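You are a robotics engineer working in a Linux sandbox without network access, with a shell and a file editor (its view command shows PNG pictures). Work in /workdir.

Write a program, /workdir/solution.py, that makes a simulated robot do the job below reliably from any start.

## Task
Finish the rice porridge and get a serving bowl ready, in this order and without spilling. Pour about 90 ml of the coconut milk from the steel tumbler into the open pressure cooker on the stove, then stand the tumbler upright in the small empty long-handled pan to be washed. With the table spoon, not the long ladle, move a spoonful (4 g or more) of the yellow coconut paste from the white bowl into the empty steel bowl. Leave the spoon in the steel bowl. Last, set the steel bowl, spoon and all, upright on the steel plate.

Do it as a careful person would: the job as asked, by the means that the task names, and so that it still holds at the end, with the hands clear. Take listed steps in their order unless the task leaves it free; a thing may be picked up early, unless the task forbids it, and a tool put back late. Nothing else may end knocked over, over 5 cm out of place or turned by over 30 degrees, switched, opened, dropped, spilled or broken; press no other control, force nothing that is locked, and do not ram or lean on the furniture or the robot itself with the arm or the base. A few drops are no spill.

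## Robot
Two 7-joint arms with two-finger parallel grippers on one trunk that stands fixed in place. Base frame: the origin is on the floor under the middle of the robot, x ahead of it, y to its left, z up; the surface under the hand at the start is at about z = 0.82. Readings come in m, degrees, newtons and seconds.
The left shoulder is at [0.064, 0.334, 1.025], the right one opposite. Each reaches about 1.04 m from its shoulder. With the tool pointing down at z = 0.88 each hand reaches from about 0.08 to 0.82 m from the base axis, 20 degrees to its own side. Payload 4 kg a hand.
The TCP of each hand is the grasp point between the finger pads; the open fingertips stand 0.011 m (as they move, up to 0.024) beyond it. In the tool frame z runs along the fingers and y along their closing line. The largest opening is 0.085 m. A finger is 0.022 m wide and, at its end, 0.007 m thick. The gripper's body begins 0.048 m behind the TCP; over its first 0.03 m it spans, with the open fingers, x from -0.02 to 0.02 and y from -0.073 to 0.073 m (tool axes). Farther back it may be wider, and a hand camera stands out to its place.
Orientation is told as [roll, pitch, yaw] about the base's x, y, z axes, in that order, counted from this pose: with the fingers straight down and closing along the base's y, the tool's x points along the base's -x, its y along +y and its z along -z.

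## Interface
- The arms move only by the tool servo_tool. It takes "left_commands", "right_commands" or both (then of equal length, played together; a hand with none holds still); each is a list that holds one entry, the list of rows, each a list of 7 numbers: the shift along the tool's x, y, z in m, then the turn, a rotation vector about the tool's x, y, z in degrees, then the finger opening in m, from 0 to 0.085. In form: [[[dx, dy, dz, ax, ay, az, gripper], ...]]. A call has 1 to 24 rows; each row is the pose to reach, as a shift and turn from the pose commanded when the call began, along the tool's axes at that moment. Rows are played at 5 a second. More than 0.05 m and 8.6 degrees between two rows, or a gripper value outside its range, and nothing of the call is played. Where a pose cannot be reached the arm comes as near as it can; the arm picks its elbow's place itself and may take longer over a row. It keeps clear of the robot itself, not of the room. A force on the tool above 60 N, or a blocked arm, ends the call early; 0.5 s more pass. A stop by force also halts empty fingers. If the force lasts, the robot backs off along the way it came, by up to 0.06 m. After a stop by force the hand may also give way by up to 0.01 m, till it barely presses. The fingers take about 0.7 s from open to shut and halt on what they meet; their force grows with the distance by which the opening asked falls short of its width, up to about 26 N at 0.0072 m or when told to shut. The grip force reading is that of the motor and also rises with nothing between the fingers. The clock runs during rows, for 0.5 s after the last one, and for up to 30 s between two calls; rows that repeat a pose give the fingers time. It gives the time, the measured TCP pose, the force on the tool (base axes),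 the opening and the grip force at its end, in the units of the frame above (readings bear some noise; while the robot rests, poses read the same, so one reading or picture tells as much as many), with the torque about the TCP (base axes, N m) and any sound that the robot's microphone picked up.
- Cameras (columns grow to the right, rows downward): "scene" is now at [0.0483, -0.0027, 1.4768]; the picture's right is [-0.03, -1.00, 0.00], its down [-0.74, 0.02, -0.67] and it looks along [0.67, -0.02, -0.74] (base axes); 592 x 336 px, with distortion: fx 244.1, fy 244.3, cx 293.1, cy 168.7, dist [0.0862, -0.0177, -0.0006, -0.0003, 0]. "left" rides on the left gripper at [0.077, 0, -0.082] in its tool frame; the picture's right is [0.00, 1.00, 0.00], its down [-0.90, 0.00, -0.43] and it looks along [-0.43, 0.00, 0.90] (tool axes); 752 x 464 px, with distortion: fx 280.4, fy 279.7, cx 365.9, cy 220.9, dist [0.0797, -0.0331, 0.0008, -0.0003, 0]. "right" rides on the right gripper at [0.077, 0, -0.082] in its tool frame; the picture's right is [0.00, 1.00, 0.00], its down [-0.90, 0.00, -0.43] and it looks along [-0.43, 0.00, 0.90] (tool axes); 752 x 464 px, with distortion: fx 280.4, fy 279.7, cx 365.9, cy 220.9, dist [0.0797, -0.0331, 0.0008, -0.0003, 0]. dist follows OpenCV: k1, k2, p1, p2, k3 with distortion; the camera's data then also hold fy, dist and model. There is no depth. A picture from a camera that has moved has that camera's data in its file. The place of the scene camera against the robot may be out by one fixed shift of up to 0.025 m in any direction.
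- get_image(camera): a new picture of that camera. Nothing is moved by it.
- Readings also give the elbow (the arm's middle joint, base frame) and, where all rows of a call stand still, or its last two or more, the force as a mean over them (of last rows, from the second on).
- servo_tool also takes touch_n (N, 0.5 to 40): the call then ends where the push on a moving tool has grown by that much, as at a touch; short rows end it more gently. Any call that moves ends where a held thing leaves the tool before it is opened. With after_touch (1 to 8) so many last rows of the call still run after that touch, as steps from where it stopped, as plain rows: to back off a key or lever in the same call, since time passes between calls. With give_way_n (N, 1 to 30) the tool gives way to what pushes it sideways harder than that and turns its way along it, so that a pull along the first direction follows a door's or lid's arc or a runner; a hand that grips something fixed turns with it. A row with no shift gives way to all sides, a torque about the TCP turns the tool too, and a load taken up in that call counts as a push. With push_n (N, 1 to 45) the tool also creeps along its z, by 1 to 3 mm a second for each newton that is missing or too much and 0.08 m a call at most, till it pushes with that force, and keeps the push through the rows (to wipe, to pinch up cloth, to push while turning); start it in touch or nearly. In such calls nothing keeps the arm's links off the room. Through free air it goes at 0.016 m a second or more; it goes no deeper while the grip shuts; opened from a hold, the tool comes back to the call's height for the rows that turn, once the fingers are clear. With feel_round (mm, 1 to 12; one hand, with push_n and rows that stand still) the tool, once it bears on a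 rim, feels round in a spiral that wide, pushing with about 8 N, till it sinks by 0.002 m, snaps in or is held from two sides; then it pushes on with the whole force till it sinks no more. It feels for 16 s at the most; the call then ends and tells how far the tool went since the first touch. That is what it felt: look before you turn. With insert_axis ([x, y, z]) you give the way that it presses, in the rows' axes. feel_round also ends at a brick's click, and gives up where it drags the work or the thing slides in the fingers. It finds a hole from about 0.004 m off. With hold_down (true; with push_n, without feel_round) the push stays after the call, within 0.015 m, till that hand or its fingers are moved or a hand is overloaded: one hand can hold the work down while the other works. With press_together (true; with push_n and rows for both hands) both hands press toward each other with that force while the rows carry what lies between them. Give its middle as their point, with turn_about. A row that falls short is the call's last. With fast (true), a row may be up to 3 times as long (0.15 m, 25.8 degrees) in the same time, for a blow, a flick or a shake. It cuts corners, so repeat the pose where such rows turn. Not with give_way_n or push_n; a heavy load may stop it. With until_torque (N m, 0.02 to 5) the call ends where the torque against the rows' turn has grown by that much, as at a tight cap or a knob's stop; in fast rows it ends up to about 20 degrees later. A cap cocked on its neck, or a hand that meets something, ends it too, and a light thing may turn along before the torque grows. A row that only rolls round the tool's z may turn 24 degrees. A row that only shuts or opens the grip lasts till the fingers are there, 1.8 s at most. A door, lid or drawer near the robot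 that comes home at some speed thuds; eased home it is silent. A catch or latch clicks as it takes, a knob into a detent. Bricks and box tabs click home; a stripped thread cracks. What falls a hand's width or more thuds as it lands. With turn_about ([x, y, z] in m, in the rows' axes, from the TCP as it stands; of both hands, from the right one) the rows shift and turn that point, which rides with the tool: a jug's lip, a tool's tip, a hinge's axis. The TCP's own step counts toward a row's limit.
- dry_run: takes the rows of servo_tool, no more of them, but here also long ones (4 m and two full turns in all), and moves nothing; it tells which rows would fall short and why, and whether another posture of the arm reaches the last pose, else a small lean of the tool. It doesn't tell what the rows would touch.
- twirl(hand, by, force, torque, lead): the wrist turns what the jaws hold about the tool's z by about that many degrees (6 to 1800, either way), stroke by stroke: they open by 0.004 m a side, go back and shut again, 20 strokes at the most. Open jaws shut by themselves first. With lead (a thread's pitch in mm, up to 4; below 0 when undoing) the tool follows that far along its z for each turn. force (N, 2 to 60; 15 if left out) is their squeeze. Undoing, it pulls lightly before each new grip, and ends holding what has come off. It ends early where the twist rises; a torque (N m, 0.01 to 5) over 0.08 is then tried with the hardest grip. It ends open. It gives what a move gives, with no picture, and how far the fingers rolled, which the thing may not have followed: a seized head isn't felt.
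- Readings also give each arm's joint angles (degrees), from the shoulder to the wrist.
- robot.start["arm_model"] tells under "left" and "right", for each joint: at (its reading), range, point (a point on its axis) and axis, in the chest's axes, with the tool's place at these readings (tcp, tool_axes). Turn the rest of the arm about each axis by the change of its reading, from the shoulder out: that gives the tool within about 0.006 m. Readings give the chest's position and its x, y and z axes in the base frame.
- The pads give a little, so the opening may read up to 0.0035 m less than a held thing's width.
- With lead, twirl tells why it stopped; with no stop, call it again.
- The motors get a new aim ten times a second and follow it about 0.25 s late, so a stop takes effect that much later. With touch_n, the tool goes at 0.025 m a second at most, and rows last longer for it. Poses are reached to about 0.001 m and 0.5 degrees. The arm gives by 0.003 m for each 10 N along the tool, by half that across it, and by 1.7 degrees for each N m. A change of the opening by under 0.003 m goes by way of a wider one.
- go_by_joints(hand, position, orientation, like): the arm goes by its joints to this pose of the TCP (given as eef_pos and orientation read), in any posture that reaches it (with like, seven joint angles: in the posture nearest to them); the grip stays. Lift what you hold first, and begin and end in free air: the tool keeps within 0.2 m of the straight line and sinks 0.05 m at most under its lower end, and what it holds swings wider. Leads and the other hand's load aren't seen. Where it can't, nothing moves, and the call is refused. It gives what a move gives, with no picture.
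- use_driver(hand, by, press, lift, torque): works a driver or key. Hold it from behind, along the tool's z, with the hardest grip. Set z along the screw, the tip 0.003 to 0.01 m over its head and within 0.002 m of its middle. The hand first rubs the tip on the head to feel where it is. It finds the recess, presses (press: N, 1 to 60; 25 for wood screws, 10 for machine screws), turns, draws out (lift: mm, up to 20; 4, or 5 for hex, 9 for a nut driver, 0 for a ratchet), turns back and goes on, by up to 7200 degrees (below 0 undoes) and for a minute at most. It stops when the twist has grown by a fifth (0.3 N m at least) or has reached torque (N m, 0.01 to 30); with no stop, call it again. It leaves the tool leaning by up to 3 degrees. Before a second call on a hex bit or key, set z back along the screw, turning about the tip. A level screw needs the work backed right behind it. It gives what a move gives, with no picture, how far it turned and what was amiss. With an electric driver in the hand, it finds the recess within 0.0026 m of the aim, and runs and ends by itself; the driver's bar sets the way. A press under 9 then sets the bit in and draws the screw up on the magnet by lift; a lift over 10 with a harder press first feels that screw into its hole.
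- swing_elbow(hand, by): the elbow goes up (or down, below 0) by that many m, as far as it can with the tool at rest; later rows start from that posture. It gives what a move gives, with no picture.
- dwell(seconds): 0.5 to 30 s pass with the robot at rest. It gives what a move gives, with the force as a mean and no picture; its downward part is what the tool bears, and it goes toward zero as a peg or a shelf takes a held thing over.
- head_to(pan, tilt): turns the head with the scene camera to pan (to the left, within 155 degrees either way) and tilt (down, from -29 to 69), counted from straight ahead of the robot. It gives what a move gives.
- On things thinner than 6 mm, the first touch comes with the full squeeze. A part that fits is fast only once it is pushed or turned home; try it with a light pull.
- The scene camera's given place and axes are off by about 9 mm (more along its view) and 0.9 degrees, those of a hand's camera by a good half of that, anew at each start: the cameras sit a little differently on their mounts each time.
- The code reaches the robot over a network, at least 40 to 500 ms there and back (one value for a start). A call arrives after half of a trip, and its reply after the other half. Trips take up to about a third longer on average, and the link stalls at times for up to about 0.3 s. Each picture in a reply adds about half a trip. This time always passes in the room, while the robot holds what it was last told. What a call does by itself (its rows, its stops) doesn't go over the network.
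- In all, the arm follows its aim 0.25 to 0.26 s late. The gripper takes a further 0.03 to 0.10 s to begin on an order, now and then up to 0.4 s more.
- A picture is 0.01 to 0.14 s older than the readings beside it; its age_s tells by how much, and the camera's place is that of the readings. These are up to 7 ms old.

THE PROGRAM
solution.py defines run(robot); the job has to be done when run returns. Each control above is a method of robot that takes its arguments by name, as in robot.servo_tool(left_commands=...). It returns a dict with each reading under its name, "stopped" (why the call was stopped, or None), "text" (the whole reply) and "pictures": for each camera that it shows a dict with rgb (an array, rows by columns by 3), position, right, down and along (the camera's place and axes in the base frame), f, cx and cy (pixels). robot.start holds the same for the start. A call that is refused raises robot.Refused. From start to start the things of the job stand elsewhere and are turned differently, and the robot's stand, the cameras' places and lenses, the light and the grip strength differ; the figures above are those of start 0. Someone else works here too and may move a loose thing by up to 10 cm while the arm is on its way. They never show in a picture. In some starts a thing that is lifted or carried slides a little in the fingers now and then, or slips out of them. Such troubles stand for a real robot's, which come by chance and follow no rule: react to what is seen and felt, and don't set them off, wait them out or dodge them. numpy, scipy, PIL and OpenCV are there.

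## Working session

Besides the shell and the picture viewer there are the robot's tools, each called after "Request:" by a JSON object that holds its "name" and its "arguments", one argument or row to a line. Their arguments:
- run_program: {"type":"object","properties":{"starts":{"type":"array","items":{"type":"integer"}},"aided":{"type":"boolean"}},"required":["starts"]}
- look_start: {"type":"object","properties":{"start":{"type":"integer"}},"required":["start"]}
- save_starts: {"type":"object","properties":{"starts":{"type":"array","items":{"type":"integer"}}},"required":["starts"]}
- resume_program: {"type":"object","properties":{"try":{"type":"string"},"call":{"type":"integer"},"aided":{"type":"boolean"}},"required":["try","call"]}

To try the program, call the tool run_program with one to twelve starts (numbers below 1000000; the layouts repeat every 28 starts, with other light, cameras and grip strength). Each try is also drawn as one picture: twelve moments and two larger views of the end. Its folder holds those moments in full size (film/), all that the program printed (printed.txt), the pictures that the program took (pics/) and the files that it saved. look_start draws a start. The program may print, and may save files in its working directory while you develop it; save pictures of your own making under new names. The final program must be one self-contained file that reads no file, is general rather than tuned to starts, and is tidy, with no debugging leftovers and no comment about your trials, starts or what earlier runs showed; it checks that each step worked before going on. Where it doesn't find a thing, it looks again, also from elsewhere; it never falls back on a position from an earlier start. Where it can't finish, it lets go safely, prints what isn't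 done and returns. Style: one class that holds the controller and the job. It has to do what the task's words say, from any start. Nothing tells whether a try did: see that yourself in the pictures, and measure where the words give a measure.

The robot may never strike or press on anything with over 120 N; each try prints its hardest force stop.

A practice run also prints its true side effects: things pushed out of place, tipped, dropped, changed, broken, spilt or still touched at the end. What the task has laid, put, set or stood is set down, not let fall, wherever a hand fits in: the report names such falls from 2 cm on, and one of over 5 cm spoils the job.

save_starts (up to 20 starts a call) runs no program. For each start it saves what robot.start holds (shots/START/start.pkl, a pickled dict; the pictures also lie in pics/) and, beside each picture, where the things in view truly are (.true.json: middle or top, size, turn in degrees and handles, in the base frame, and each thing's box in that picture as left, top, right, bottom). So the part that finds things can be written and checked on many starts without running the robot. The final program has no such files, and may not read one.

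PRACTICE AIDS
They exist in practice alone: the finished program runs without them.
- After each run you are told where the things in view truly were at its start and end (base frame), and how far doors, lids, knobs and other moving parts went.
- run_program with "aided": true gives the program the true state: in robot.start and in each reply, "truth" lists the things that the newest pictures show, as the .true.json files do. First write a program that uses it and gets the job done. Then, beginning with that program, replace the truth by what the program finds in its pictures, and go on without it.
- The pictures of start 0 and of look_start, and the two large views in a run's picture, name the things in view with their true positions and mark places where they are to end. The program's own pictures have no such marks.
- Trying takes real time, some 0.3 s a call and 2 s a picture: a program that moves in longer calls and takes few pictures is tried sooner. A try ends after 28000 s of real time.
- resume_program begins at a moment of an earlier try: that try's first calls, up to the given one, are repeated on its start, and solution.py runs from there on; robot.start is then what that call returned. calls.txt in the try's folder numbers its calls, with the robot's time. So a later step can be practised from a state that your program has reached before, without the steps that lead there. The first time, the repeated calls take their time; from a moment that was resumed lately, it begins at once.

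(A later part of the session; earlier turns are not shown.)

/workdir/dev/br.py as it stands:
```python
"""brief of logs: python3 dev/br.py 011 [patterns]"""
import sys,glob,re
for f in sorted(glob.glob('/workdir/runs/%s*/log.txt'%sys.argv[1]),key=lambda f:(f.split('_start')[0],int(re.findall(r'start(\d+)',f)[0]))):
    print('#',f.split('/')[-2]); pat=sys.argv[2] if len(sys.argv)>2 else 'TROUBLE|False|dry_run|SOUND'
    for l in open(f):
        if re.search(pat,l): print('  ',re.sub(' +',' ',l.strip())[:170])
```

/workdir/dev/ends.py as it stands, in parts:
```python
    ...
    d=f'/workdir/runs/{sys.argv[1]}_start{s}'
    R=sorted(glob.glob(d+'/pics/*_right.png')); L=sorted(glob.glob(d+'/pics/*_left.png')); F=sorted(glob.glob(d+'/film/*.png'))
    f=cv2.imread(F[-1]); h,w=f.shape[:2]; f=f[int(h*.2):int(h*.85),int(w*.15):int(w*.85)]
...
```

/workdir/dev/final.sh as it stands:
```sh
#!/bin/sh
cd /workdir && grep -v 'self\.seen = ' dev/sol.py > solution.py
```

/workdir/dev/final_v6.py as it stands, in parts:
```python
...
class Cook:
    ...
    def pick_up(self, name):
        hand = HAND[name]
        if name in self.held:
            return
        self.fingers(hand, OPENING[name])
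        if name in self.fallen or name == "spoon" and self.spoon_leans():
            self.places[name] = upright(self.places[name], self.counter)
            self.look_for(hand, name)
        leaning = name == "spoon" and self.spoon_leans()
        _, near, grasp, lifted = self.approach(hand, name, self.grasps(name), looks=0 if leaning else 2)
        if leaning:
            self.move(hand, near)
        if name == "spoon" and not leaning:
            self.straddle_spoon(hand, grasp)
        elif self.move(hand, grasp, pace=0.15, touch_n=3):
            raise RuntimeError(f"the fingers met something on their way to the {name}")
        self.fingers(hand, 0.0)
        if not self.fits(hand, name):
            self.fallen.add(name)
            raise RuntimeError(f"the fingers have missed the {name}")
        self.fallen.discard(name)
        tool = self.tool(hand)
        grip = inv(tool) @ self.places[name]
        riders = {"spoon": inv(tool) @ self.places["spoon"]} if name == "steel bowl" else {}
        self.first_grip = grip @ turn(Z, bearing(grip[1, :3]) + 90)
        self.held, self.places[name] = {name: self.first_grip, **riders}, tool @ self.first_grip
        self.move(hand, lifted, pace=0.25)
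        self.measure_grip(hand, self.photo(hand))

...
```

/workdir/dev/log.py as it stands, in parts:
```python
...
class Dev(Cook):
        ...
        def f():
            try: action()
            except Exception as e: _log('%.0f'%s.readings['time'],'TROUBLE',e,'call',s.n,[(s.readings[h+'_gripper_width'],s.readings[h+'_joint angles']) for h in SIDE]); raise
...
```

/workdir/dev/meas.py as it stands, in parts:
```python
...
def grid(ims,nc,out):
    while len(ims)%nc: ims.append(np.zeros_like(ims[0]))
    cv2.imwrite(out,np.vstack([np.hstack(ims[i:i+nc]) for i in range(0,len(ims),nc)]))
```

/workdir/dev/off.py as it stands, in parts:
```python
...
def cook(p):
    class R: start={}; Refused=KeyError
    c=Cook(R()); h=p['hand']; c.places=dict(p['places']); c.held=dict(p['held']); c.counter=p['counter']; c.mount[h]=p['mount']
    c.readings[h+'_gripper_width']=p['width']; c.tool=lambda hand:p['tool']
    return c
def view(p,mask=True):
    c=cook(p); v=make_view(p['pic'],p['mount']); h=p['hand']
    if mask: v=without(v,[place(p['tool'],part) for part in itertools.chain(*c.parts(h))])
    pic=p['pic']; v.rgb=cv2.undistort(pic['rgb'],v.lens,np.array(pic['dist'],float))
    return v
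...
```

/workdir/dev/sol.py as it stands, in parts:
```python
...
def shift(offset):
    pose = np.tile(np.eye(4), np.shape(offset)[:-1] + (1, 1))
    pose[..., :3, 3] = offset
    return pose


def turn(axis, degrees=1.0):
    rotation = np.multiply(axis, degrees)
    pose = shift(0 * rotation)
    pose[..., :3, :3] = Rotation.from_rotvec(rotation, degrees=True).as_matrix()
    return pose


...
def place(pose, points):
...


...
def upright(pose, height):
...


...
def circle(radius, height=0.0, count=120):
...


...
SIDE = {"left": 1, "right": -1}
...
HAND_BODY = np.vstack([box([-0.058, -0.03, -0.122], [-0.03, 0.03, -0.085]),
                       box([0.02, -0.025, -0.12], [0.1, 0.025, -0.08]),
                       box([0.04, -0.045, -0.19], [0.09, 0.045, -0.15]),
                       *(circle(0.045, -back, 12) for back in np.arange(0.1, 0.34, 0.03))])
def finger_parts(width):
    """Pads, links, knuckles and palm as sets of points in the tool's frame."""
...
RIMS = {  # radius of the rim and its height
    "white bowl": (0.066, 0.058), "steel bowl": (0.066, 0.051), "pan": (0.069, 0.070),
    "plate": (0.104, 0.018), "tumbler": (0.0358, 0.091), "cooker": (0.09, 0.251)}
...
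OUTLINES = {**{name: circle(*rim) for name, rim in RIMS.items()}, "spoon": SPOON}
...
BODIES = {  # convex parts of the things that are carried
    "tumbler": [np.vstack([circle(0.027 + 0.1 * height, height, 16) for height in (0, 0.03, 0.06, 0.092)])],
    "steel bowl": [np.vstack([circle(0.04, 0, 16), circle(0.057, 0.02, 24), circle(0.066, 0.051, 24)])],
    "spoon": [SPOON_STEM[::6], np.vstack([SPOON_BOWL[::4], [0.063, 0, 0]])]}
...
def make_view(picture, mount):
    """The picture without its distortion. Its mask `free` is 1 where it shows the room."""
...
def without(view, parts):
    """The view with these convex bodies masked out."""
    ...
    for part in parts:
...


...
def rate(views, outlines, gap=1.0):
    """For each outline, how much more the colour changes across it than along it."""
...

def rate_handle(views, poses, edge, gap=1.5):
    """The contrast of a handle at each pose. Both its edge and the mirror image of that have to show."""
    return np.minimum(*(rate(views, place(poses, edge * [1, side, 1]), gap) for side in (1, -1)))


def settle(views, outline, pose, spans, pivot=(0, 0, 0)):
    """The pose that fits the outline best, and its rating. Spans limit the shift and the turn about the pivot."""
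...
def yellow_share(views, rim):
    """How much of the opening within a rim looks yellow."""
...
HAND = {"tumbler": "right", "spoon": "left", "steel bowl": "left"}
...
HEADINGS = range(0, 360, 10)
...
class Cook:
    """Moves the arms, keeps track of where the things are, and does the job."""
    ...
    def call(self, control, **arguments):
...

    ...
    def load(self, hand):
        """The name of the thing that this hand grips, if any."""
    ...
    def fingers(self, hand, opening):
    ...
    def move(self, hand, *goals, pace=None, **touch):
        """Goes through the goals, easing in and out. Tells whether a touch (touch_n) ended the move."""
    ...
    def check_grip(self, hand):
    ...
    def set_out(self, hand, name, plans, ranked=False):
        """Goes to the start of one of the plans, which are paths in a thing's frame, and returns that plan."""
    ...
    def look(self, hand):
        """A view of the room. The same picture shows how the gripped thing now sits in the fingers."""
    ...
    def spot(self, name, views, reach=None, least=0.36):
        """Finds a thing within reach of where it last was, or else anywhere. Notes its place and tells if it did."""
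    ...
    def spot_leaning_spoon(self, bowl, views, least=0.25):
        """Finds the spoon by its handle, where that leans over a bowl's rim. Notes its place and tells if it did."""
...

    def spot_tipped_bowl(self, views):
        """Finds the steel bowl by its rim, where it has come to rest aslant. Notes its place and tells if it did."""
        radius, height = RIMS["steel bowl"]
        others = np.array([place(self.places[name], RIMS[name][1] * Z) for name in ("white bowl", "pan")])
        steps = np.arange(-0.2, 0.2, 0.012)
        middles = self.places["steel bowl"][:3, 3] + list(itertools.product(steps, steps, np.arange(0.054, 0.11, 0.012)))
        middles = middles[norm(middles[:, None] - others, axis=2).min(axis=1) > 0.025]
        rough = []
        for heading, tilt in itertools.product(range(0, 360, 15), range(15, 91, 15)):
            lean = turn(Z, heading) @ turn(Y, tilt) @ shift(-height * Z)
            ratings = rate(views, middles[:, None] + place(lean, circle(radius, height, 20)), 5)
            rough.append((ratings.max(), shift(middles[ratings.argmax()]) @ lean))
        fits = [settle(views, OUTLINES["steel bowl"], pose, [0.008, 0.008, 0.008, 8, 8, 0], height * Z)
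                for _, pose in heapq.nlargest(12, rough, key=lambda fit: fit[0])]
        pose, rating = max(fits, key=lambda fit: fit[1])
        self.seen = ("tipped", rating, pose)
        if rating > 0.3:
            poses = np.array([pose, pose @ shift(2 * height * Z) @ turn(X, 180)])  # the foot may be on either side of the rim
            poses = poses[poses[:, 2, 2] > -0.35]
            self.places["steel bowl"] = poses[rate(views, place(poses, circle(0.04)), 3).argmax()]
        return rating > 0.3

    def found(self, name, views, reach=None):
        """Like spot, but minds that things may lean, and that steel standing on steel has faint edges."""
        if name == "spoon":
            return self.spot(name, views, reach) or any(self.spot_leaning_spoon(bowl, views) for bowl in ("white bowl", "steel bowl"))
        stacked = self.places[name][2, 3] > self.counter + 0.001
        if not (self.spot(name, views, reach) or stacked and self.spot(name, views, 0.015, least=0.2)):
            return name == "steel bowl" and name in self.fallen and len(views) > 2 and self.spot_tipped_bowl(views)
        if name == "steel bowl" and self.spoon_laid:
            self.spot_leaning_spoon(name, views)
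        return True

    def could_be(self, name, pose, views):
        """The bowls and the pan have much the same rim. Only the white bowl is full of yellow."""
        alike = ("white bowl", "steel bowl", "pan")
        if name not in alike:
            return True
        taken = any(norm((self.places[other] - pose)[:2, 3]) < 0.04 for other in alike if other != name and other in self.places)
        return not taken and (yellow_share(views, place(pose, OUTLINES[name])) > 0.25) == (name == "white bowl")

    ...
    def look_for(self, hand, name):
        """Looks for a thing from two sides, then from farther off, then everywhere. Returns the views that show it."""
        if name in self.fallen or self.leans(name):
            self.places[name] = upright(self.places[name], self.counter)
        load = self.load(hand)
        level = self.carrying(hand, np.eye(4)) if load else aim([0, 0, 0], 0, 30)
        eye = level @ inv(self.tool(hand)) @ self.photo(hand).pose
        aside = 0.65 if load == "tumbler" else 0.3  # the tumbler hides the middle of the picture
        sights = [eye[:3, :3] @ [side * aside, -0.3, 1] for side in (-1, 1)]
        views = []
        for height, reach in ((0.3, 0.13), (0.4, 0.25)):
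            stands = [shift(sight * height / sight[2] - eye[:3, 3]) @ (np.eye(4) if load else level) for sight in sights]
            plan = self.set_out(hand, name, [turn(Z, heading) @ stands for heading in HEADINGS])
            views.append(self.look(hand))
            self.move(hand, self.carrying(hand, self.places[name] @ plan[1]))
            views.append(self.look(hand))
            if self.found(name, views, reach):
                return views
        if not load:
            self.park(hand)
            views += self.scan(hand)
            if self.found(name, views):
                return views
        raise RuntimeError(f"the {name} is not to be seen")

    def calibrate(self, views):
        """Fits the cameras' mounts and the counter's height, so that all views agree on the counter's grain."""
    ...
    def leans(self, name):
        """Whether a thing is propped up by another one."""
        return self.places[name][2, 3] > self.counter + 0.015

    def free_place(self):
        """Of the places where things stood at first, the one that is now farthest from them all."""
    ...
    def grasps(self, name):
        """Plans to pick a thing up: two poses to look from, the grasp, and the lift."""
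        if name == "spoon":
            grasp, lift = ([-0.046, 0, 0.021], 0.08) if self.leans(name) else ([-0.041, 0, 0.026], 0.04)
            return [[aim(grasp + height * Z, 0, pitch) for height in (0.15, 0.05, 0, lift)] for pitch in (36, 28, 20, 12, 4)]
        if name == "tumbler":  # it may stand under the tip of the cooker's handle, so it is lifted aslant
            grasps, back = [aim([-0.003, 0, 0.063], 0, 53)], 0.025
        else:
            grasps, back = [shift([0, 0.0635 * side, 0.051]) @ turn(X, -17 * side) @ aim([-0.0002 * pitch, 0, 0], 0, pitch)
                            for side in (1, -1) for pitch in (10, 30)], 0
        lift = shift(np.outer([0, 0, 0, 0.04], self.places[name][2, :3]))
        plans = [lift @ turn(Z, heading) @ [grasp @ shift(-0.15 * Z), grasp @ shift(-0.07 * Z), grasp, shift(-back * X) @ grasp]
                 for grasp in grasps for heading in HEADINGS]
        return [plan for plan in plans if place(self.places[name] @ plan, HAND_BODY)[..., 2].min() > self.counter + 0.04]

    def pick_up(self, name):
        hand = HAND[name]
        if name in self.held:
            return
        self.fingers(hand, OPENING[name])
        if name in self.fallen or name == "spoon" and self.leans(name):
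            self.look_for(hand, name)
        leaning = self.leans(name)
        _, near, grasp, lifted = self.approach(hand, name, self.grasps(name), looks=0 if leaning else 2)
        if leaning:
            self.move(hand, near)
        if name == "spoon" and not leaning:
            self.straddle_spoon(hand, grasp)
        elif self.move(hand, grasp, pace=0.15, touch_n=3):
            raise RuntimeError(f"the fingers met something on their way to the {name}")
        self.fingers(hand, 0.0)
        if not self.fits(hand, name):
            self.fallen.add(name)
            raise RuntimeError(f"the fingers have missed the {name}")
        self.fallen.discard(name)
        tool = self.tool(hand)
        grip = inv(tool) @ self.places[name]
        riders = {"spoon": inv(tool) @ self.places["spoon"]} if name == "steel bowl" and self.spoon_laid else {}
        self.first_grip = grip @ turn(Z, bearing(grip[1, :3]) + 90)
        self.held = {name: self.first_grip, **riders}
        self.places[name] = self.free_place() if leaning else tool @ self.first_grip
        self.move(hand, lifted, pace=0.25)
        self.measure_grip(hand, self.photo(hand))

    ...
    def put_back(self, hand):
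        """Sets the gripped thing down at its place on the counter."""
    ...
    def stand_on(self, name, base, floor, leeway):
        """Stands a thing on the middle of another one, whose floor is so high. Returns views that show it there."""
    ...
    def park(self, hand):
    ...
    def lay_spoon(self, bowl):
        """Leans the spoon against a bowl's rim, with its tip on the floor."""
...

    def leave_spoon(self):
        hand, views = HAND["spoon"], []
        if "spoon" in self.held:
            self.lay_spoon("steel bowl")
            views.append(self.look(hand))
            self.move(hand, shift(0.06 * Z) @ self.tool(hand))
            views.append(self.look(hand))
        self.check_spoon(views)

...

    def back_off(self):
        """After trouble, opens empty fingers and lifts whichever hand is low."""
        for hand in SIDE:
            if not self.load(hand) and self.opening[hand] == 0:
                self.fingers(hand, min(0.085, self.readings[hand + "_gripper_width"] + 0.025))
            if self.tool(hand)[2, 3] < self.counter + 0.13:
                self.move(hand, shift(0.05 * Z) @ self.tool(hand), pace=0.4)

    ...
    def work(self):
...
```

```bash
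cd /workdir && cp dev/final_v6.py solution.py; cut -c1-200 runs/031_start1017/log.txt | grep -v ' pic ' | head -120; cat dev/pv.py | head -30
```

```text
   counter 0.8192
327 == serve_bowl call 31
331 go way near 0.0
336 at steel bowl heading -69 pitch 30 near 0.0 [-56.0, -2.0, -17.1, 121.5, -30.6, 72.5, 120.4]
   spot steel bowl 2 0.13 False 0.29 [0.44 0.38] 0 err [-11.2   4.6] yaw -166
340 go way near 0.0
343 at steel bowl heading -79 pitch 30 near 0.0 [-64.1, 0.2, -17.0, 99.9, -24.5, 98.0, 126.3]
   spot steel bowl 4 0.25 False 0.33 [0.46  0.382] 0 err [8.8 6.6] yaw -166
   tipped 4 True 0.48 [0.283 0.129 0.892] axis [ 0.066 -0.691  0.72 ] true tilt 37 err [-166.723 -263.666   46.705] 16 s
   spot spoon 4 None True 0.42 [0.38  0.416] -26 err [ 4.091 -1.646] yaw -29
366 go way near 0.0
371 at steel bowl heading -61 pitch 12 near 0.0 [19.5, 21.6, -32.0, 76.1, 12.2, 97.3, 10.6]
377 TROUBLE the fingers have missed the steel bowl call 53 [(0.0, [17.2, 23.8, -30.5, 101.2, 14.1, 70.4, 8.9]), (0.0847, [-36.3, 28.8, -3.7, 55.5, 1.8, 85.7, -1.7])]
377 == back_off call 53
380 == serve_bowl call 55
381 go way near 0.0
385 at steel bowl heading -130 pitch 30 near 0.0 [-65.0, 20.9, -66.3, 107.2, -4.5, 83.0, 128.1]
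   spot steel bowl 2 0.13 False 0.21 [0.213 0.019] 0 err [-238.38  -356.401] yaw -166
390 go way near 0.0
392 at steel bowl heading -130 pitch 30 near 0.0 [-73.1, 16.9, -67.2, 90.6, -6.1, 103.9, 133.4]
   spot steel bowl 4 0.25 False 0.30 [0.461 0.281] 0 err [  9.62  -94.401] yaw -166
   tipped 4 True 0.44 [0.494 0.26  0.879] axis [-0.868  0.254  0.426] true tilt 37 err [  21.479 -108.619   26.605] 15 s
   spot spoon 4 None True 0.36 [0.414 0.324] 95 err [ 37.868 -94.486] yaw -29
414 go way near 0.0
420 at steel bowl heading 101 pitch 44 near 0.0 [-53.7, 25.4, -125.6, 129.6, 65.5, 80.5, 161.0]
427 TROUBLE the fingers have missed the steel bowl call 77 [(0.0001, [-32.5, 32.0, -81.0, 135.3, 93.0, 65.2, 149.5]), (0.0847, [-36.3, 28.8, -3.7, 55.5, 1.8, 85.7, -1.7])]
427 == back_off call 77
428 == let_go call 78
428 go way near 5.3
436 at None heading -90 pitch 20 near 0.0 [-54.5, 34.8, -61.3, 65.0, 9.9, 96.1, 89.6]
442 == serve_bowl call 82
443 go way near 0.0
447 at steel bowl heading -65 pitch 30 near 0.0 [-55.8, 0.5, -20.5, 118.8, -31.3, 69.7, 114.2]
   spot steel bowl 2 0.13 False 0.29 [0.44  0.384] 0 err [-10.811   9.025] yaw -166
452 go way near 0.0
455 at steel bowl heading -65 pitch 30 near 0.0 [-62.4, -8.0, -14.7, 106.9, -29.5, 93.1, 114.7]
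   spot steel bowl 4 0.25 False 0.32 [0.46  0.384] 0 err [9.189 9.025] yaw -166
   tipped 4 True 0.46 [0.465 0.367 0.844] axis [-0.506  0.337  0.794] true tilt 37 err [1.024 0.581 1.152] 18 s
   spot spoon 4 None True 0.42 [0.38  0.417] -25 err [ 3.907 -0.935] yaw -29
480 go way near 0.0
484 at steel bowl heading -42 pitch 51 near 0.0 [-74.7, 32.4, -16.7, 101.2, -38.0, 75.2, 113.2]
   grip steel bowl [ 1.445 -3.05  -0.613] [0. 2. 0.] w 0.0037  err [-1.732 -1.819 -0.369] tilt 36/36
493 go way near 0.3
500 at steel bowl heading -21 pitch 21 near 0.0 [9.8, 30.7, -15.6, 97.8, -12.7, 40.2, 5.4]
503 stop stopped in row 12 (left hand): the force on the tool changed by as muc [[0.5174, 0.0644, 0.8721], [-0.8, -0.8, 0.9], 0.0037]
508 go way near 0.0
511 at steel bowl heading -80 pitch 30 near 0.0 [-21.6, 5.2, -35.0, 114.4, -31.3, 53.1, 84.3]
   spot steel bowl 2 0.13 True 0.78 [0.501 0.004] -20 err [-0.663  2.582] yaw -156
   laid steel bowl 2 True 0.29 yaw 11 true 11 28 err [0.496 1.27  0.41 ]
519 go way near 0.0
524 at steel bowl heading -20 pitch 20 near 0.1 [66.1, 36.9, 15.8, 63.8, 10.4, 80.8, -33.7]
   spot steel bowl 1 0.015 True 0.80 [ 0.502 -0.   ] -20 err [-0.303 -1.198] yaw -156
   spot steel bowl 1 0.015 True 0.81 [ 0.502 -0.001] -20 err [-0.203 -1.628] yaw -156
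   grip steel bowl [-0.526  1.35  -2.374] [-0.    0.75  0.  ] w 0.0031  err [ 1.72   0.557 -1.783] tilt 1/1
536 go way near 0.0
545 at plate heading -130 pitch 20 near 0.0 [42.7, 34.0, -25.5, 79.0, 13.5, 50.6, 62.7]
   grip steel bowl [ 1.233  0.15  -1.828] [ 0. -3.  0.] w 0.0031  err [ 1.228 -0.733 -2.3  ] tilt 4/3
   spot plate 1 0.015 True 0.66 [ 0.381 -0.283] 0 err [-0.77  1.26] yaw -97
552 stop stopped in row 8 (left hand): the force on the tool changed by as much [[0.331, -0.2422, 0.8786], [-0.6, 0.6, -1.2], 0.0031]
   spot steel bowl 2 0.015 True 0.40 [ 0.382 -0.283] -130 err [2.024 1.109] yaw 94
   laid steel bowl 2 False 0.11 yaw 169 true -99 28 err [ 54.189 -37.479   1.771]
   spot plate 2 0.015 True 0.80 [ 0.382 -0.283] 0 err [0.06 1.03] yaw -97
   laid steel bowl 2 False 0.11 yaw 169 true -99 28 err [ 54.189 -37.479   1.771]
564 go way near 0.0
567 at steel bowl heading -90 pitch 30 near 0.0 [33.9, 17.5, -26.9, 100.2, -12.1, 39.1, 39.6]
   spot steel bowl 2 0.13 False 0.34 [ 0.38  -0.283] 0 err [0.024 1.109] yaw 94
   spot steel bowl 2 0.015 True 0.34 [ 0.38  -0.283] -130 err [0.424 0.659] yaw 94
   laid steel bowl 2 True 0.39 yaw -99 true -99 28 err [-0.055  0.078 -0.01 ]
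571 go way near 0.0
577 at None heading -90 pitch 20 near 0.0 [-33.5, 24.5, -16.0, 65.8, -12.9, 96.6, 107.7]
"""python3 dev/pv.py run out ncols scale idx..."""
import sys,pickle,cv2,numpy as np,glob
sys.path.insert(0,'/workdir/dev')
def load(run):
    if not run.startswith('runs'): run='runs/'+run
    P=pickle.load(open('/workdir/'+run+'/pics.pkl','rb'))
    for p in P: p['pic']['rgb']=cv2.imdecode(p['pic']['rgb'],1)
    return P
def grid(ims,nc,out):
    h=max(i.shape[0] for i in ims); w=max(i.shape[1] for i in ims); nr=-(-len(ims)//nc)
    G=np.zeros((nr*h,nc*w,3),np.uint8)
    for k,i in enumerate(ims): G[k//nc*h:k//nc*h+i.shape[0],k%nc*w:k%nc*w+i.shape[1]]=i
    cv2.imwrite(out,G[...,::-1])
if __name__=='__main__':
    P=load(sys.argv[1]); ims=[]; s=float(sys.argv[4])
    for k in map(int,sys.argv[5:]):
        im=cv2.resize(P[k]['pic']['rgb'],None,fx=s,fy=s,interpolation=cv2.INTER_AREA if s<1 else cv2.INTER_CUBIC)
        cv2.putText(im,str(k),(4,16),0,0.6,(255,255,0),2); ims.append(im)
    grid(ims,int(sys.argv[3]),sys.argv[2])
```

View /workdir/runs/031_start1017/film.png

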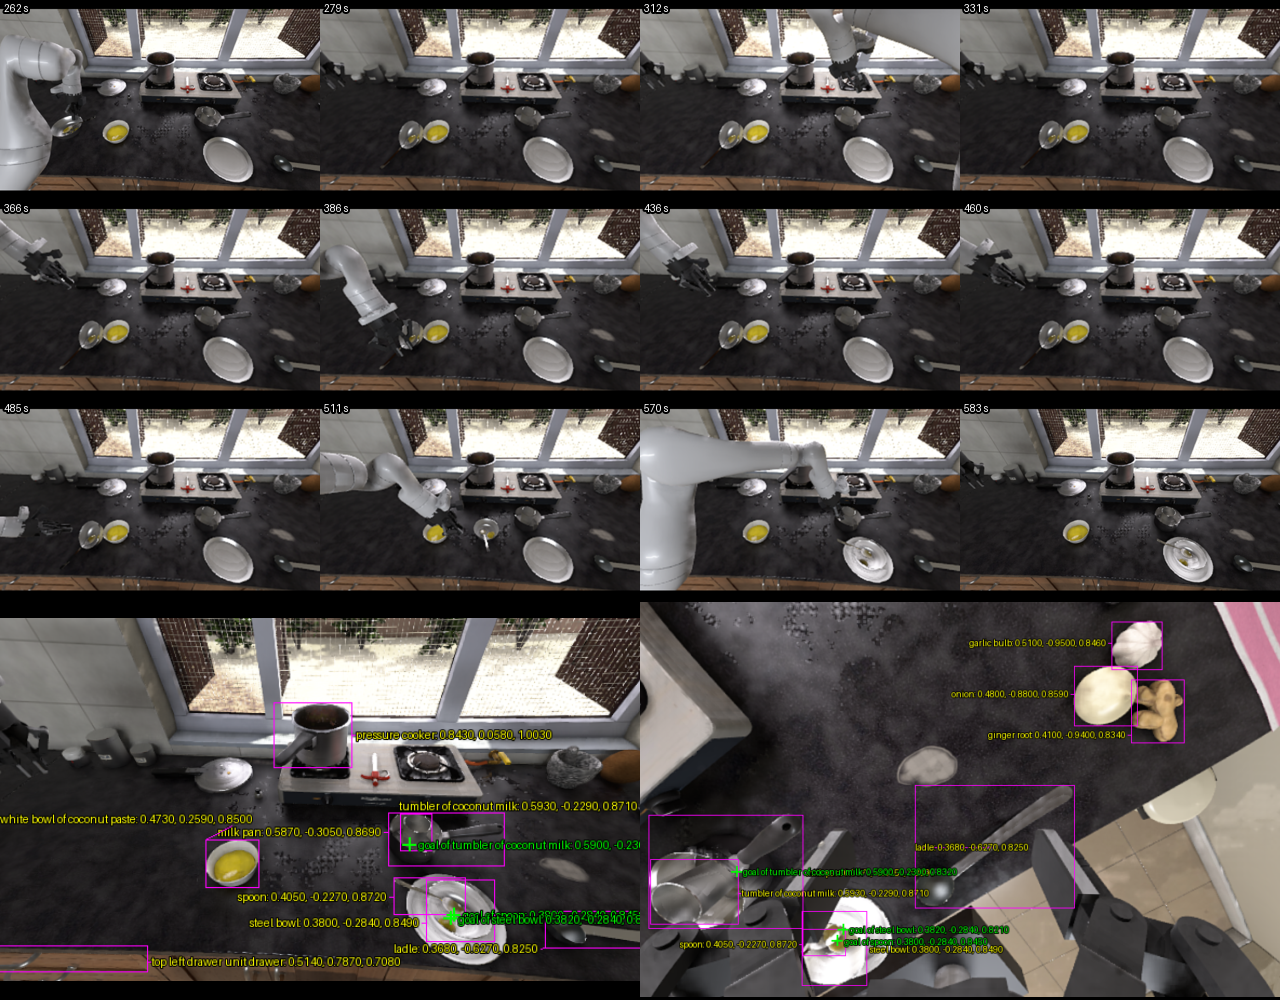

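```bash
cd /workdir && grep -n ' pic ' runs/031_start1017/log.txt | cut -d' ' -f1-4 | tr '\n' ';'; python3 dev/pv.py 031_start1017 out/a.png 4 0.42 8 9 10 11 12 13 14 15 16 17 18 19; cat dev/off.py | head -40; ls runs/028_start1017/pics | sed -n '50,140p' | grep png | tr '\n' ' '; cat runs/028_start1017/pics/$(ls runs/028_start1017/pics | grep json | tail -1)
```

```text
1:284 pic 0 left;2:288 pic 1 left;3:293 pic 2 left;4:297 pic 3 left;5:308 pic 4 right;6:312 pic 5 right;7:317 pic 6 right;8:321 pic 7 right;11:331 pic 8 left;14:337 pic 9 left;15:340 pic 10 left;19:344 pic 11 left;20:348 pic 12 left;29:381 pic 13 left;32:386 pic 14 left;33:390 pic 15 left;37:394 pic 16 left;38:397 pic 17 left;50:443 pic 18 left;53:448 pic 19 left;54:452 pic 20 left;58:456 pic 21 left;59:460 pic 22 left;65:493 pic 23 left;70:508 pic 24 left;73:512 pic 25 left;74:516 pic 26 left;79:525 pic 27 left;81:528 pic 28 left;83:536 pic 29 left;87:546 pic 30 left;91:557 pic 31 left;92:560 pic 32 left;97:564 pic 33 left;100:568 pic 34 left;101:571 pic 35 left;"""offline helpers on logged pictures"""
import sys; sys.path.insert(0,'/workdir/dev')
from sol import *
import sol, pv
np.set_printoptions(precision=3,suppress=True,linewidth=200)
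def cook(p):
    class R: start={}; Refused=KeyError
    c=Cook(R()); h=p['hand']; c.places=dict(p['places']); c.held=dict(p['held']); c.counter=p['counter']; c.mount[h]=p['mount']
    c.readings[h+'_gripper_width']=p['width']; c.tool=lambda hand:p['tool']
    return c
def view(p,mask=True):
    c=cook(p); v=make_view(p['pic'],p['mount']); h=p['hand']
    if mask: v=without(v,[place(p['tool'],part) for part in itertools.chain(*c.parts(h))])
    pic=p['pic']; v.rgb=cv2.undistort(pic['rgb'],v.lens,np.array(pic['dist'],float))
    return v
def draw(v,lines,centre=None,half=110,scale=2,dots=True):
    im=cv2.resize(v.rgb,None,fx=scale,fy=scale,interpolation=cv2.INTER_CUBIC)
    for L,col in lines:
        for q in ((pixels(v,L)+0.5)*scale-0.5)[::3]: cv2.circle(im,tuple(np.round(q).astype(int).tolist()),1,col,-1)
    if centre is not None:
        c=(pixels(v,np.array([centre]))[0]*scale); im=cv2.getRectSubPix(im,(2*half*scale,)*2,tuple(map(float,c)))
    return im
122_left.png 128_left.png 133_left.png 139_left.png 143_left.png 148_left.png 151_left.png 157_left.png 185_left.png 189_left.png 192_left.png 197_left.png 200_left.png 207_left.png 210_left.png 213_left.png 216_left.png 221_left.png 225_left.png 228_left.png 232_left.png 236_left.png 242_left.png 245_left.png 249_left.png 252_left.png 256_left.png 261_left.png 264_left.png 268_left.png 271_left.png 278_left.png 281_left.png 284_left.png 287_left.png 292_left.png 296_left.png 299_left.png 303_left.png 306_left.png 313_left.png 316_left.png 319_left.png 322_left.png 327_left.png 331_left.png {"position": [0.4477, 0.3673, 1.2623], "right": [-0.9385, -0.3452, 0.0057], "down": [-0.3416, 0.9258, -0.162], "along": [0.0506, -0.1539, -0.9868], "f": 280.4, "cx": 365.9, "cy": 220.9, "fy": 279.7, "dist": [0.0797, -0.0331, 0.0008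, -0.0003, 0], "model": "radial", "age_s": 0.036}
```

View /workdir/out/a.png

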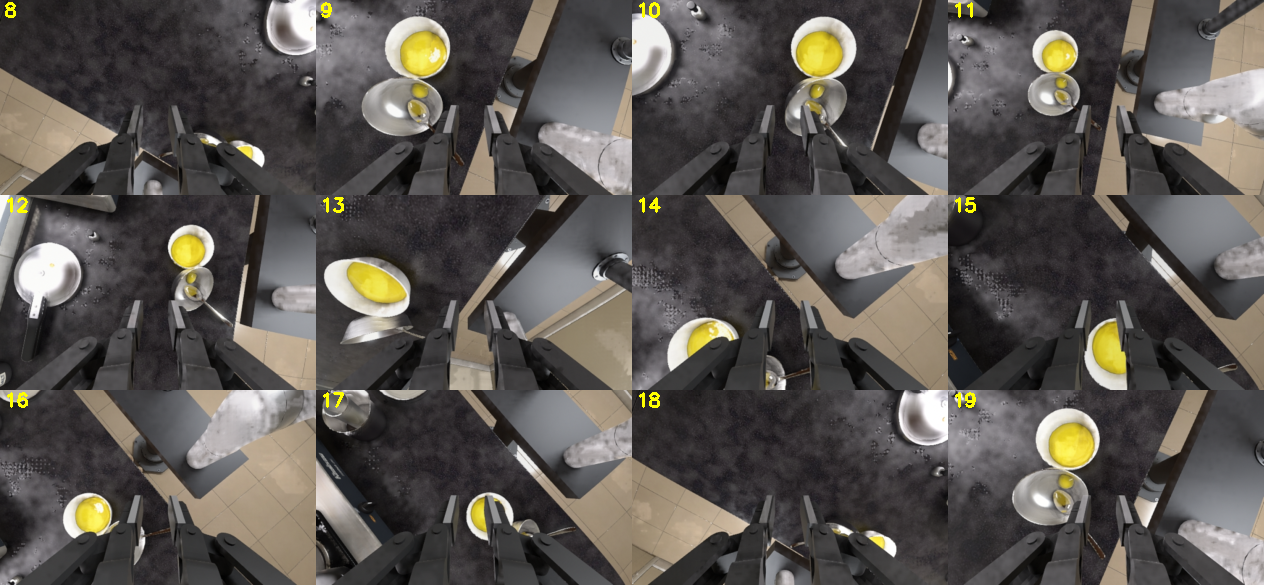

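```bash
cd /workdir && cat > dev/t31.py <<'E'
"""sets of views of a fallen bowl -> out/tipsets.pkl"""
import sys,json,glob,pickle; sys.path.insert(0,'/workdir/dev')
from off import *
sets=[]
P=pv.load('031_start1017')
for idx in ([9,10,11,12],[14,15,16,17],[19,20,21,22]):
    c=cook(P[idx[0]]); sets.append(('031 %d'%idx[0],[view(P[k]) for k in idx],c.places,c.counter,(np.array([0.451,0.375,0.863]),37)))
d='runs/028_start1017/pics/'; F=sorted(glob.glob(d+'*_left.png')+glob.glob(d+'*_right.png'))
def pic(f):
    p=json.load(open(f[:-4]+'.json')); p['rgb']=cv2.imread(f)[...,::-1].copy(); return p
def tool(v):
    cam=shift([0.077,0,-0.082]); cam[:3,:3]=np.transpose([[0,1,0],[-0.9026,0,-0.4305],[-0.4305,0,0.9026]]); return v.given@inv(cam)
def mk(f,mount,w):
    p=pic(f); v=make_view(p,mount); v=without(v,[place(tool(v),q) for q in finger_parts(w)]); v.rgb=cv2.undistort(p['rgb'],v.lens,np.array(p['dist'],float)); return v
print([f.split('/')[-1][:-4] for f in F])
c=cook(P[9]); c.mount={h:np.eye(4) for h in SIDE}
F0=[f for f in F if not f.split('/')[-1].startswith('000')]
V={'left':[mk(f,np.eye(4),0.085) for f in F0[:4]],'right':[mk(f,np.eye(4),0.085) for f in F0[4:8]]}
c.calibrate(V); print(c.counter)
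n=[int(f.split('/')[-1][:3]) for f in F0]
k=n.index(157)
for j in range(k,len(n)): pass
G=[f for f,m in zip(F0,n) if m>=157]
pv.grid([cv2.putText(cv2.resize(pic(f)['rgb'],None,fx=.3,fy=.3,interpolation=cv2.INTER_AREA),f.split('/')[-1][:3],(3,14),0,.5,(255,255,0),1) for f in G[:24]],6,'out/a.png')
pickle.dump((sets,[mk(f,c.mount['left'],0.03) for f in G[:24]],c.counter,c.places),open('out/tip0.pkl','wb'))
E
python3 dev/t31.py
```

```text
['000_left', '000_right', '007_left', '011_left', '015_left', '018_left', '023_right', '027_right', '031_right', '034_right', '043_right', '046_right', '052_right', '055_right', '060_right', '069_right', '075_right', '084_right', '087_right', '096_left', '100_left', '108_left', '112_left', '122_left', '128_left', '133_left', '139_left', '143_left', '148_left', '151_left', '157_left', '185_left', '189_left', '192_left', '197_left', '200_left', '207_left', '210_left', '213_left', '216_left', '221_left', '225_left', '228_left', '232_left', '236_left', '242_left', '245_left', '249_left', '252_left', '256_left', '261_left', '264_left', '268_left', '271_left', '278_left', '281_left', '284_left', '287_left', '292_left', '296_left', '299_left', '303_left', '306_left', '313_left', '316_left', '319_left', '322_left', '327_left', '331_left', '334_left', '338_left', '341_left', '348_left', '351_left', '354_left', '357_left']
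0.8189934183572427
```

View /workdir/out/a.png

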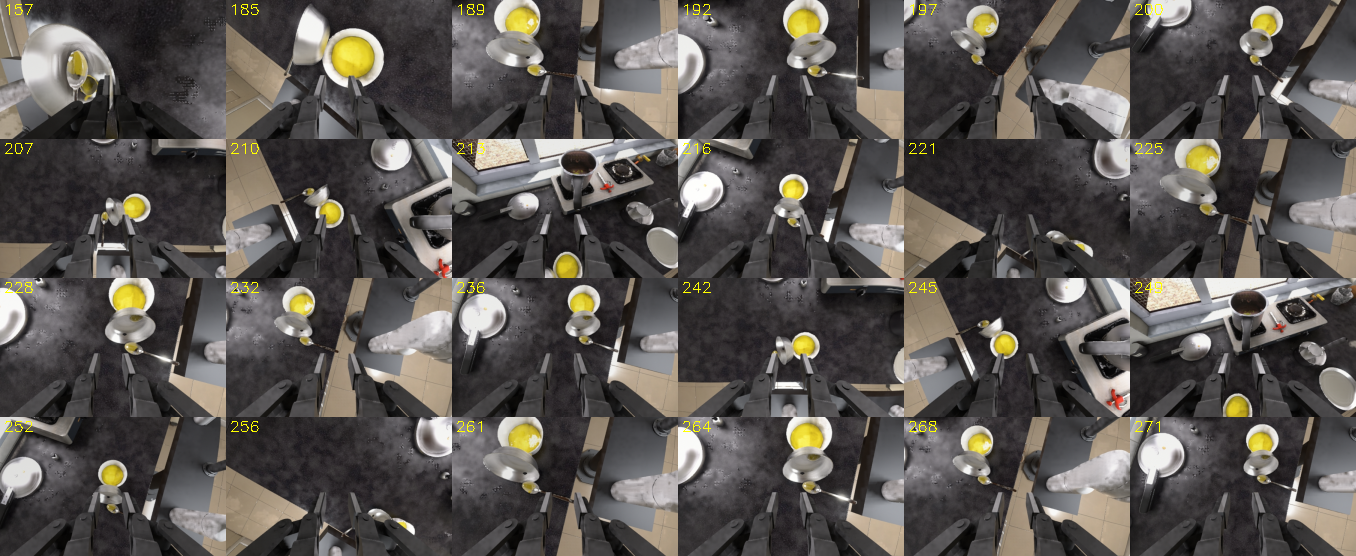

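```bash
cd /workdir && cat > dev/t32.py <<'E'
import sys,pickle,time; sys.path.insert(0,'/workdir/dev')
from off import *
sets,G,counter,places=pickle.load(open('out/tip0.pkl','rb'))
pl=dict(places); pl['steel bowl']=shift([0.47,0.33,counter])
for idx in ([2,3,4,5],list(range(2,10)),[11,12,13,14],[20,21,22,23]): sets.append(('028 %s'%idx,[G[k] for k in idx],pl,counter,(np.array([0.458,0.352,0.873]),75)))
def detect(places,counter,views):
    radius,height=RIMS['steel bowl']
    steps=np.arange(-0.2,0.2,0.008)
    middles=[*places['steel bowl'][:2,3],counter]+np.array(list(itertools.product(steps,steps,[0])))
    others=np.array([places[n][:3,3] for n in('white bowl','pan')])
    middles=middles[norm(middles[:,None]-others,axis=2).min(axis=1)>0.04]
    rough=[]
    for heading,tilt in itertools.product(range(0,360,12),range(6,91,12)):
        lean=turn(Z,heading)@turn(Y,tilt)@shift(-height*Z)
        lean[2,3]-=place(lean,BODIES['steel bowl'][0])[:,2].min()
        r=rate(views,middles[:,None]+place(lean,circle(radius,height,20)),4)
        rough.append((r.max(),shift(middles[r.argmax()])@lean))
    top=heapq.nlargest(12,rough,key=lambda f:f[0])
    return [(r0,*settle(views,OUTLINES['steel bowl'],p,[0.006,0.006,0.005,7,7,0],height*Z)) for r0,p in top]
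if __name__=='__main__':
  for name,views,places,counter,(true,tilt) in sets:
    t=time.time(); F=detect(places,counter,views); print(name,'%.0f s'%(time.time()-t))
    shown=[]
    for r0,p,r in sorted(F,key=lambda f:-f[2]):
        m=place(p,0.051*Z)
        if any(norm(m-s)<0.02 for s in shown): continue
        shown.append(m); per=[rate([v],place(p[None],OUTLINES['steel bowl']))[0] for v in views]
        print('   %.2f %.2f'%(r0,r),'tilt %.0f'%np.degrees(np.arccos(p[2,2])),'err',np.round((place(p,0.025*Z)-true)*1000),'per view',np.round(per,2),'yellow %.2f'%yellow_share(views,place(p,OUTLINES['steel bowl'])))
E
python3 dev/t32.py
```

```text
031 9 13 s
   0.32 0.46 tilt 38 err [1. 1. 1.] per view [0.42 0.43 0.42 0.42] yellow 0.11
   0.35 0.32 tilt 55 err [-115. -283.   -5.] per view [0.12 0.4  0.12 0.51] yellow 0.00
   0.30 0.27 tilt 82 err [-139. -311.   16.] per view [0.49 0.13 0.24 0.1 ] yellow 0.00
   0.30 0.23 tilt 54 err [-194. -306.    4.] per view [0.   0.23 0.   0.  ] yellow 0.00
031 14 13 s
   0.38 0.41 tilt 64 err [-120.  -61.    8.] per view [0.04 0.58 0.1  0.57] yellow 0.00
   0.35 0.38 tilt 91 err [-199. -372.   17.] per view [0.53 0.13 0.54 0.14] yellow 0.00
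   0.26 0.38 tilt 75 err [  21. -100.   18.] per view [0.33 0.   0.34 0.  ] yellow 0.72
   0.27 0.31 tilt 60 err [-348. -294.    5.] per view [0.   0.   0.31 0.  ] yellow 0.00
   0.30 0.29 tilt 77 err [-215. -423.   15.] per view [ 0.   0.   0.5 -0. ] yellow 0.00
031 19 12 s
   0.29 0.46 tilt 38 err [1. 1. 1.] per view [0.42 0.43 0.42 0.41] yellow 0.12
   0.30 0.28 tilt 57 err [-114.   59.    1.] per view [ 0.09 -0.    0.13  0.53] yellow 0.00
   0.28 0.11 tilt 79 err [ 218. -177.   15.] per view [0.   0.   0.12 0.08] yellow 0.00
028 [2, 3, 4, 5] 12 s
   0.24 0.44 tilt 67 err [1. 1. 1.] per view [0.39 0.43 0.35 0.45] yellow 0.01
   0.30 0.28 tilt 67 err [-132. -159.   -3.] per view [0.18 0.13 0.06 0.56] yellow 0.00
   0.22 0.15 tilt 19 err [  67. -212.  -17.] per view [0.   0.08 0.15 0.11] yellow 0.00
   0.22 0.13 tilt 54 err [ 160. -184.   -5.] per view [0.07 0.14 0.   0.  ] yellow 0.00
   0.24 0.12 tilt 53 err [  69. -168.   -5.] per view [0.   0.   0.09 0.13] yellow 0.00
   0.21 0.12 tilt 29 err [ 124. -176.  -13.] per view [0.   0.1  0.08 0.11] yellow 0.00
   0.23 0.10 tilt 75 err [ 189. -147.    3.] per view [0.07 0.09 0.   0.  ] yellow 0.00
028 [2, 3, 4, 5, 6, 7, 8, 9] 23 s
   0.32 0.42 tilt 67 err [ 1.  0. -0.] per view [0.37 0.42 0.36 0.45 0.42 0.3  0.   0.35] yellow 0.01
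   0.36 0.34 tilt 68 err [-131. -213.   -1.] per view [0.11 0.09 0.07 0.47 0.   0.   0.   0.5 ] yellow 0.00
   0.18 0.22 tilt 85 err [-213. -225.    8.] per view [ 0.07 -0.02  0.51  0.07  0.    0.    0.    0.1 ] yellow 0.00
   0.24 0.17 tilt 80 err [-145. -169.    5.] per view [0.49 0.08 0.1  0.12 0.   0.   0.   0.12] yellow 0.00
   0.17 0.13 tilt 88 err [  66. -133.   11.] per view [0.02 0.1  0.04 0.16 0.17 0.22 0.13 0.05] yellow 0.00
028 [11, 12, 13, 14] 12 s
   0.25 0.43 tilt 67 err [1. 1. 1.] per view [0.35 0.46 0.36 0.44] yellow 0.02
   0.28 0.27 tilt 91 err [-156. -222.    9.] per view [0.19 0.08 0.51 0.09] yellow 0.00
   0.23 0.25 tilt 61 err [-126. -200.   -8.] per view [0.11 0.24 0.11 0.41] yellow 0.00
   0.24 0.20 tilt 59 err [  33. -134.   -6.] per view [0.19 0.24 0.1  0.21] yellow 0.28
   0.25 0.17 tilt 40 err [ 195. -143.  -12.] per view [0.   0.   0.18 0.09] yellow 0.00
   0.23 0.09 tilt 32 err [ 158. -158.  -10.] per view [0.   0.   0.1  0.04] yellow 0.00
   0.24 0.09 tilt 67 err [ 187. -167.   -1.] per view [0.   0.   0.08 0.06] yellow 0.00
028 [20, 21, 22, 23] 13 s
   0.33 0.42 tilt 67 err [1. 1. 1.] per view [0.34 0.44 0.37 0.43] yellow 0.02
   0.27 0.26 tilt 89 err [-208.  168.   11.] per view [0.21 0.06 0.46 0.03] yellow 0.00
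   0.25 0.23 tilt 47 err [ 199. -124.   -8.] per view [0.   0.   0.23 0.  ] yellow 0.00
   0.32 0.20 tilt 53 err [-121. -198.   -5.] per view [0.15 0.54 0.09 0.03] yellow 0.00
   0.27 0.14 tilt 54 err [ 153. -178.   -5.] per view [0.   0.   0.13 0.1 ] yellow 0.00
   0.27 0.12 tilt 74 err [ 188. -160.    6.] per view [0.   0.   0.13 0.06] yellow 0.00
```

```bash
cd /workdir && python3 - <<'E'
s=open('dev/sol.py').read()
a=s.index('    def spot_tipped_bowl'); b=s.index('    def could_be')
s=s[:a]+'''    def spot_tipped_bowl(self, views):
        """Finds the steel bowl by its rim, where it rests aslant on the counter. Notes its place and tells if it did."""
        radius, height = RIMS["steel bowl"]
        steps = np.arange(-0.2, 0.2, 0.008)
        middles = self.places["steel bowl"][:3, 3] + list(itertools.product(steps, steps, [0]))
        for other in ("white bowl", "pan"):
            middles = middles[norm(middles - self.places[other][:3, 3], axis=1) > 0.04]
        rough = []
        for heading, tilt in itertools.product(range(0, 360, 12), range(6, 91, 12)):
            lean = turn(Z, heading) @ turn(Y, tilt) @ shift(-height * Z)
            lean[2, 3] -= place(lean, BODIES["steel bowl"][0])[:, 2].min()
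            ratings = rate_thrice(views, middles[:, None] + place(lean, circle(radius, height, 20)), 4)
            rough.append((ratings.max(), shift(middles[ratings.argmax()]) @ lean))
        poses = np.array([settle(views, OUTLINES["steel bowl"], pose, [0.006, 0.006, 0.005, 7, 7, 0], height * Z)[0]
                          for _, pose in heapq.nlargest(8, rough, key=lambda fit: fit[0])])
        ratings = rate_thrice(views, place(poses, OUTLINES["steel bowl"]))
        self.seen = ("tipped", ratings.max(), poses[ratings.argmax()])
        if ratings.max() > 0.25:
            self.places["steel bowl"] = poses[ratings.argmax()]
        return ratings.max() > 0.25

    def found(self, name, views, reach=None):
        """Like spot, but minds that things may lean, and that steel standing on steel has faint edges."""
        if name == "spoon":
            return self.spot(name, views, reach) or any(self.spot_leaning_spoon(bowl, views) for bowl in ("white bowl", "steel bowl"))
        if name == "steel bowl" and name in self.fallen:
            return self.spot(name, views, reach, least=0.6) or len(views) > 2 and self.spot_tipped_bowl(views)
        stacked = self.places[name][2, 3] > self.counter + 0.001
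        if not (self.spot(name, views, reach) or stacked and self.spot(name, views, 0.015, least=0.2)):
            return False
        if name == "steel bowl" and self.spoon_laid:
            self.spot_leaning_spoon(name, views)
        return True

'''+s[b:]
s=s.replace('''def rate_handle(''','''def rate_thrice(views, outlines, gap=1.0):
    """For each outline, the rating that at least three of the views give it."""
    return np.sort([rate([view], outlines, gap) for view in views], axis=0)[-3]


def rate_handle(''',1)
s=s.replace("return self.places[name][2, 3] > self.counter + 0.015","return self.places[name][2, 2] < 0.99")
open('dev/sol.py','w').write(s)
E
cat > dev/t33.py <<'E'
import sys,pickle,time; sys.path.insert(0,'/workdir/dev')
from t32 import *
for name,views,places,counter,(true,tilt) in sets:
    class R: start={}
    c=Cook(R()); c.places=dict(places); c.counter=counter; c.places['steel bowl']=upright(c.places['steel bowl'],counter)
    t=time.time(); ok=c.spot_tipped_bowl(views); p=c.seen[2]
    print(name,ok,'%.2f'%c.seen[1],'tilt %.0f'%np.degrees(np.arccos(p[2,2])),np.round((place(p,0.025*Z)-true)*1000),'%.0f s'%(time.time()-t))
E
python3 dev/t33.py; python3 dev/br.py 02[0-5] 'spot steel bowl [24] 0.(13|25)' | grep -v '#' | awk '{print $4,$5,$6,$7}' | sort | tr '\n' ';'
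```

```text
031 9 True 0.42 tilt 38 [1. 1. 1.] 11 s
031 14 False 0.17 tilt 85 [-144. -375.   11.] 11 s
031 19 True 0.42 tilt 38 [1. 1. 1.] 11 s
028 [2, 3, 4, 5] True 0.39 tilt 67 [1. 1. 1.] 12 s
028 [2, 3, 4, 5, 6, 7, 8, 9] True 0.42 tilt 67 [ 1.  0. -0.] 22 s
028 [11, 12, 13, 14] True 0.36 tilt 67 [1. 1. 1.] 12 s
028 [20, 21, 22, 23] True 0.37 tilt 67 [1. 1. 1.] 13 s
2 0.13 False 0.31;2 0.13 False 0.32;2 0.13 False 0.33;2 0.13 False 0.35;2 0.13 False 0.35;2 0.13 False 0.35;2 0.13 False 0.36;2 0.13 True 0.37;2 0.13 True 0.38;2 0.13 True 0.39;2 0.13 True 0.73;2 0.13 True 0.75;2 0.13 True 0.78;2 0.13 True 0.80;4 0.25 False 0.31;4 0.25 False 0.32;4 0.25 False 0.33;4 0.25 False 0.34;4 0.25 False 0.34;4 0.25 False 0.34;
```

```bash
cd /workdir && python3 - <<'E'
s=open('dev/sol.py').read()
def rep(a,b):
    global s
    assert s.count(a)==1,(s.count(a),a); s=s.replace(a,b)
rep('''        return [plan for plan in plans if place(self.places[name] @ plan, HAND_BODY)[..., 2].min() > self.counter + 0.04]
''','''        hand_points = np.vstack([HAND_BODY, 0 * Z])
        return [plan for plan in plans if place(self.places[name] @ plan, hand_points)[..., 2].min() > self.counter + 0.045]
''')
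rep('''        self.held = {name: self.first_grip, **riders}
        self.places[name] = self.free_place() if leaning else tool @ self.first_grip
''','''        self.held, self.places[name] = {name: self.first_grip, **riders}, tool @ self.first_grip
''')
rep('''        if name in self.fallen or name == "spoon" and self.leans(name):
''','''        if name in self.fallen or self.leans(name):
''')
a=s.index('    def leave_spoon'); b=s.index('    def back_off')
s=s[:a]+'''    def spoon_in_bowl(self, views=()):
        """Whether the spoon leans in the steel bowl, as these views show or else new ones."""
        self.spoon_laid = False
        self.spoon_laid = (len(views) > 0 and self.spot_leaning_spoon("steel bowl", views)
                           or self.spot_leaning_spoon("steel bowl", self.look_for(HAND["spoon"], "steel bowl"), least=0.18))
        if not self.spoon_laid:
            self.fallen.add("spoon")
        return self.spoon_laid

    def leave_spoon(self):
        hand = HAND["spoon"]
        if "spoon" in self.held or not self.spoon_in_bowl():
            self.pick_up("spoon")
            self.lay_spoon("steel bowl")
            near = self.look(hand)
            self.move(hand, shift(0.06 * Z) @ self.tool(hand))
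            if not self.spoon_in_bowl([near, self.look(hand)]):
                raise RuntimeError("the spoon has not stayed in the steel bowl")

    def right_bowl(self):
        """After trouble, sees to it that the steel bowl stands upright."""
        name, hand = "steel bowl", HAND["steel bowl"]
        self.spoon_laid = False
        if name in self.fallen:
            self.found("spoon", self.look_for(hand, name), 0.2)
            if self.leans(name):
                self.pick_up(name)
        if name in self.held:
            self.places[name] = self.free_place()
            self.put_back(hand)

    def serve_bowl(self):
        if "steel bowl" in self.fallen or not self.spoon_laid:
            self.right_bowl()
            self.leave_spoon()
        if not self.spoon_in_bowl(self.stand_on("steel bowl", "plate", 0.002, 0.03)):
            raise RuntimeError("the spoon has not stayed in the steel bowl")
        self.park(HAND["steel bowl"])

'''+s[b:]
open('dev/sol.py','w').write(s)
E
cat > dev/inject3.py <<'E'


# ---- experiment: no milk; the steel bowl is let fall on the rim of another thing, to try the recovery code
class Inj(Dev):
    todo=True
    def pour_milk(s): pass
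    def stand_tumbler(s): pass
    def approach(s,hand,name,plans,looks=1):
        if name=='plate' and s.todo:
            s.todo=False; r=np.random.default_rng(int(abs(s.robot.start['left_joint angles'][0]*10)+abs(s.robot.start['right_joint angles'][1]*100)))
            base=r.choice(['white bowl','white bowl','white bowl','plate','plate']); d=r.uniform(*{'white bowl':(0.07,0.115),'plate':(0.02,0.13)}[base]); h=RIMS[base][1]+r.uniform(0.02,0.045)
            other='plate' if base!='plate' else 'steel bowl'
            w=(s.places['steel bowl']-s.places[base])[:3,3]; w=place(turn(Z,r.uniform(-25,25)),w/norm(w))
            keep=s.places[base]; s.places['x']=shift(keep[:3,3]+d*w); RIMS['x']=(0.01,0.0)
            print('experiment: drop by the %s, %.3f aside, %.3f high'%(base,d,h))
            s.set_out(hand,'x',[turn(Z,a)@shift(np.array([(h+0.02)*Z,h*Z])) for a in HEADINGS]); del s.places['x']
            s.move(hand,shift(-0.02*Z)@s.tool(hand)); s.look(hand)
            s.fingers(hand,0.03); s.call('dwell',seconds=1)
            H=s.held; s.held={}; s.move(hand,shift(0.05*Z)@s.tool(hand)); s.held=H
            s.fingers(hand,0.0); s.check_grip(hand)
        return super().approach(hand,name,plans,looks)
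def run(robot):
    c=Inj(robot)
    try: c.work()
    finally: pickle.dump(_P,open('pics.pkl','wb'))
E
cat dev/sol.py dev/log.py dev/inject3.py > solution.py; python3 -c "import ast;ast.parse(open('solution.py').read())"
```

```text
(no output)
```

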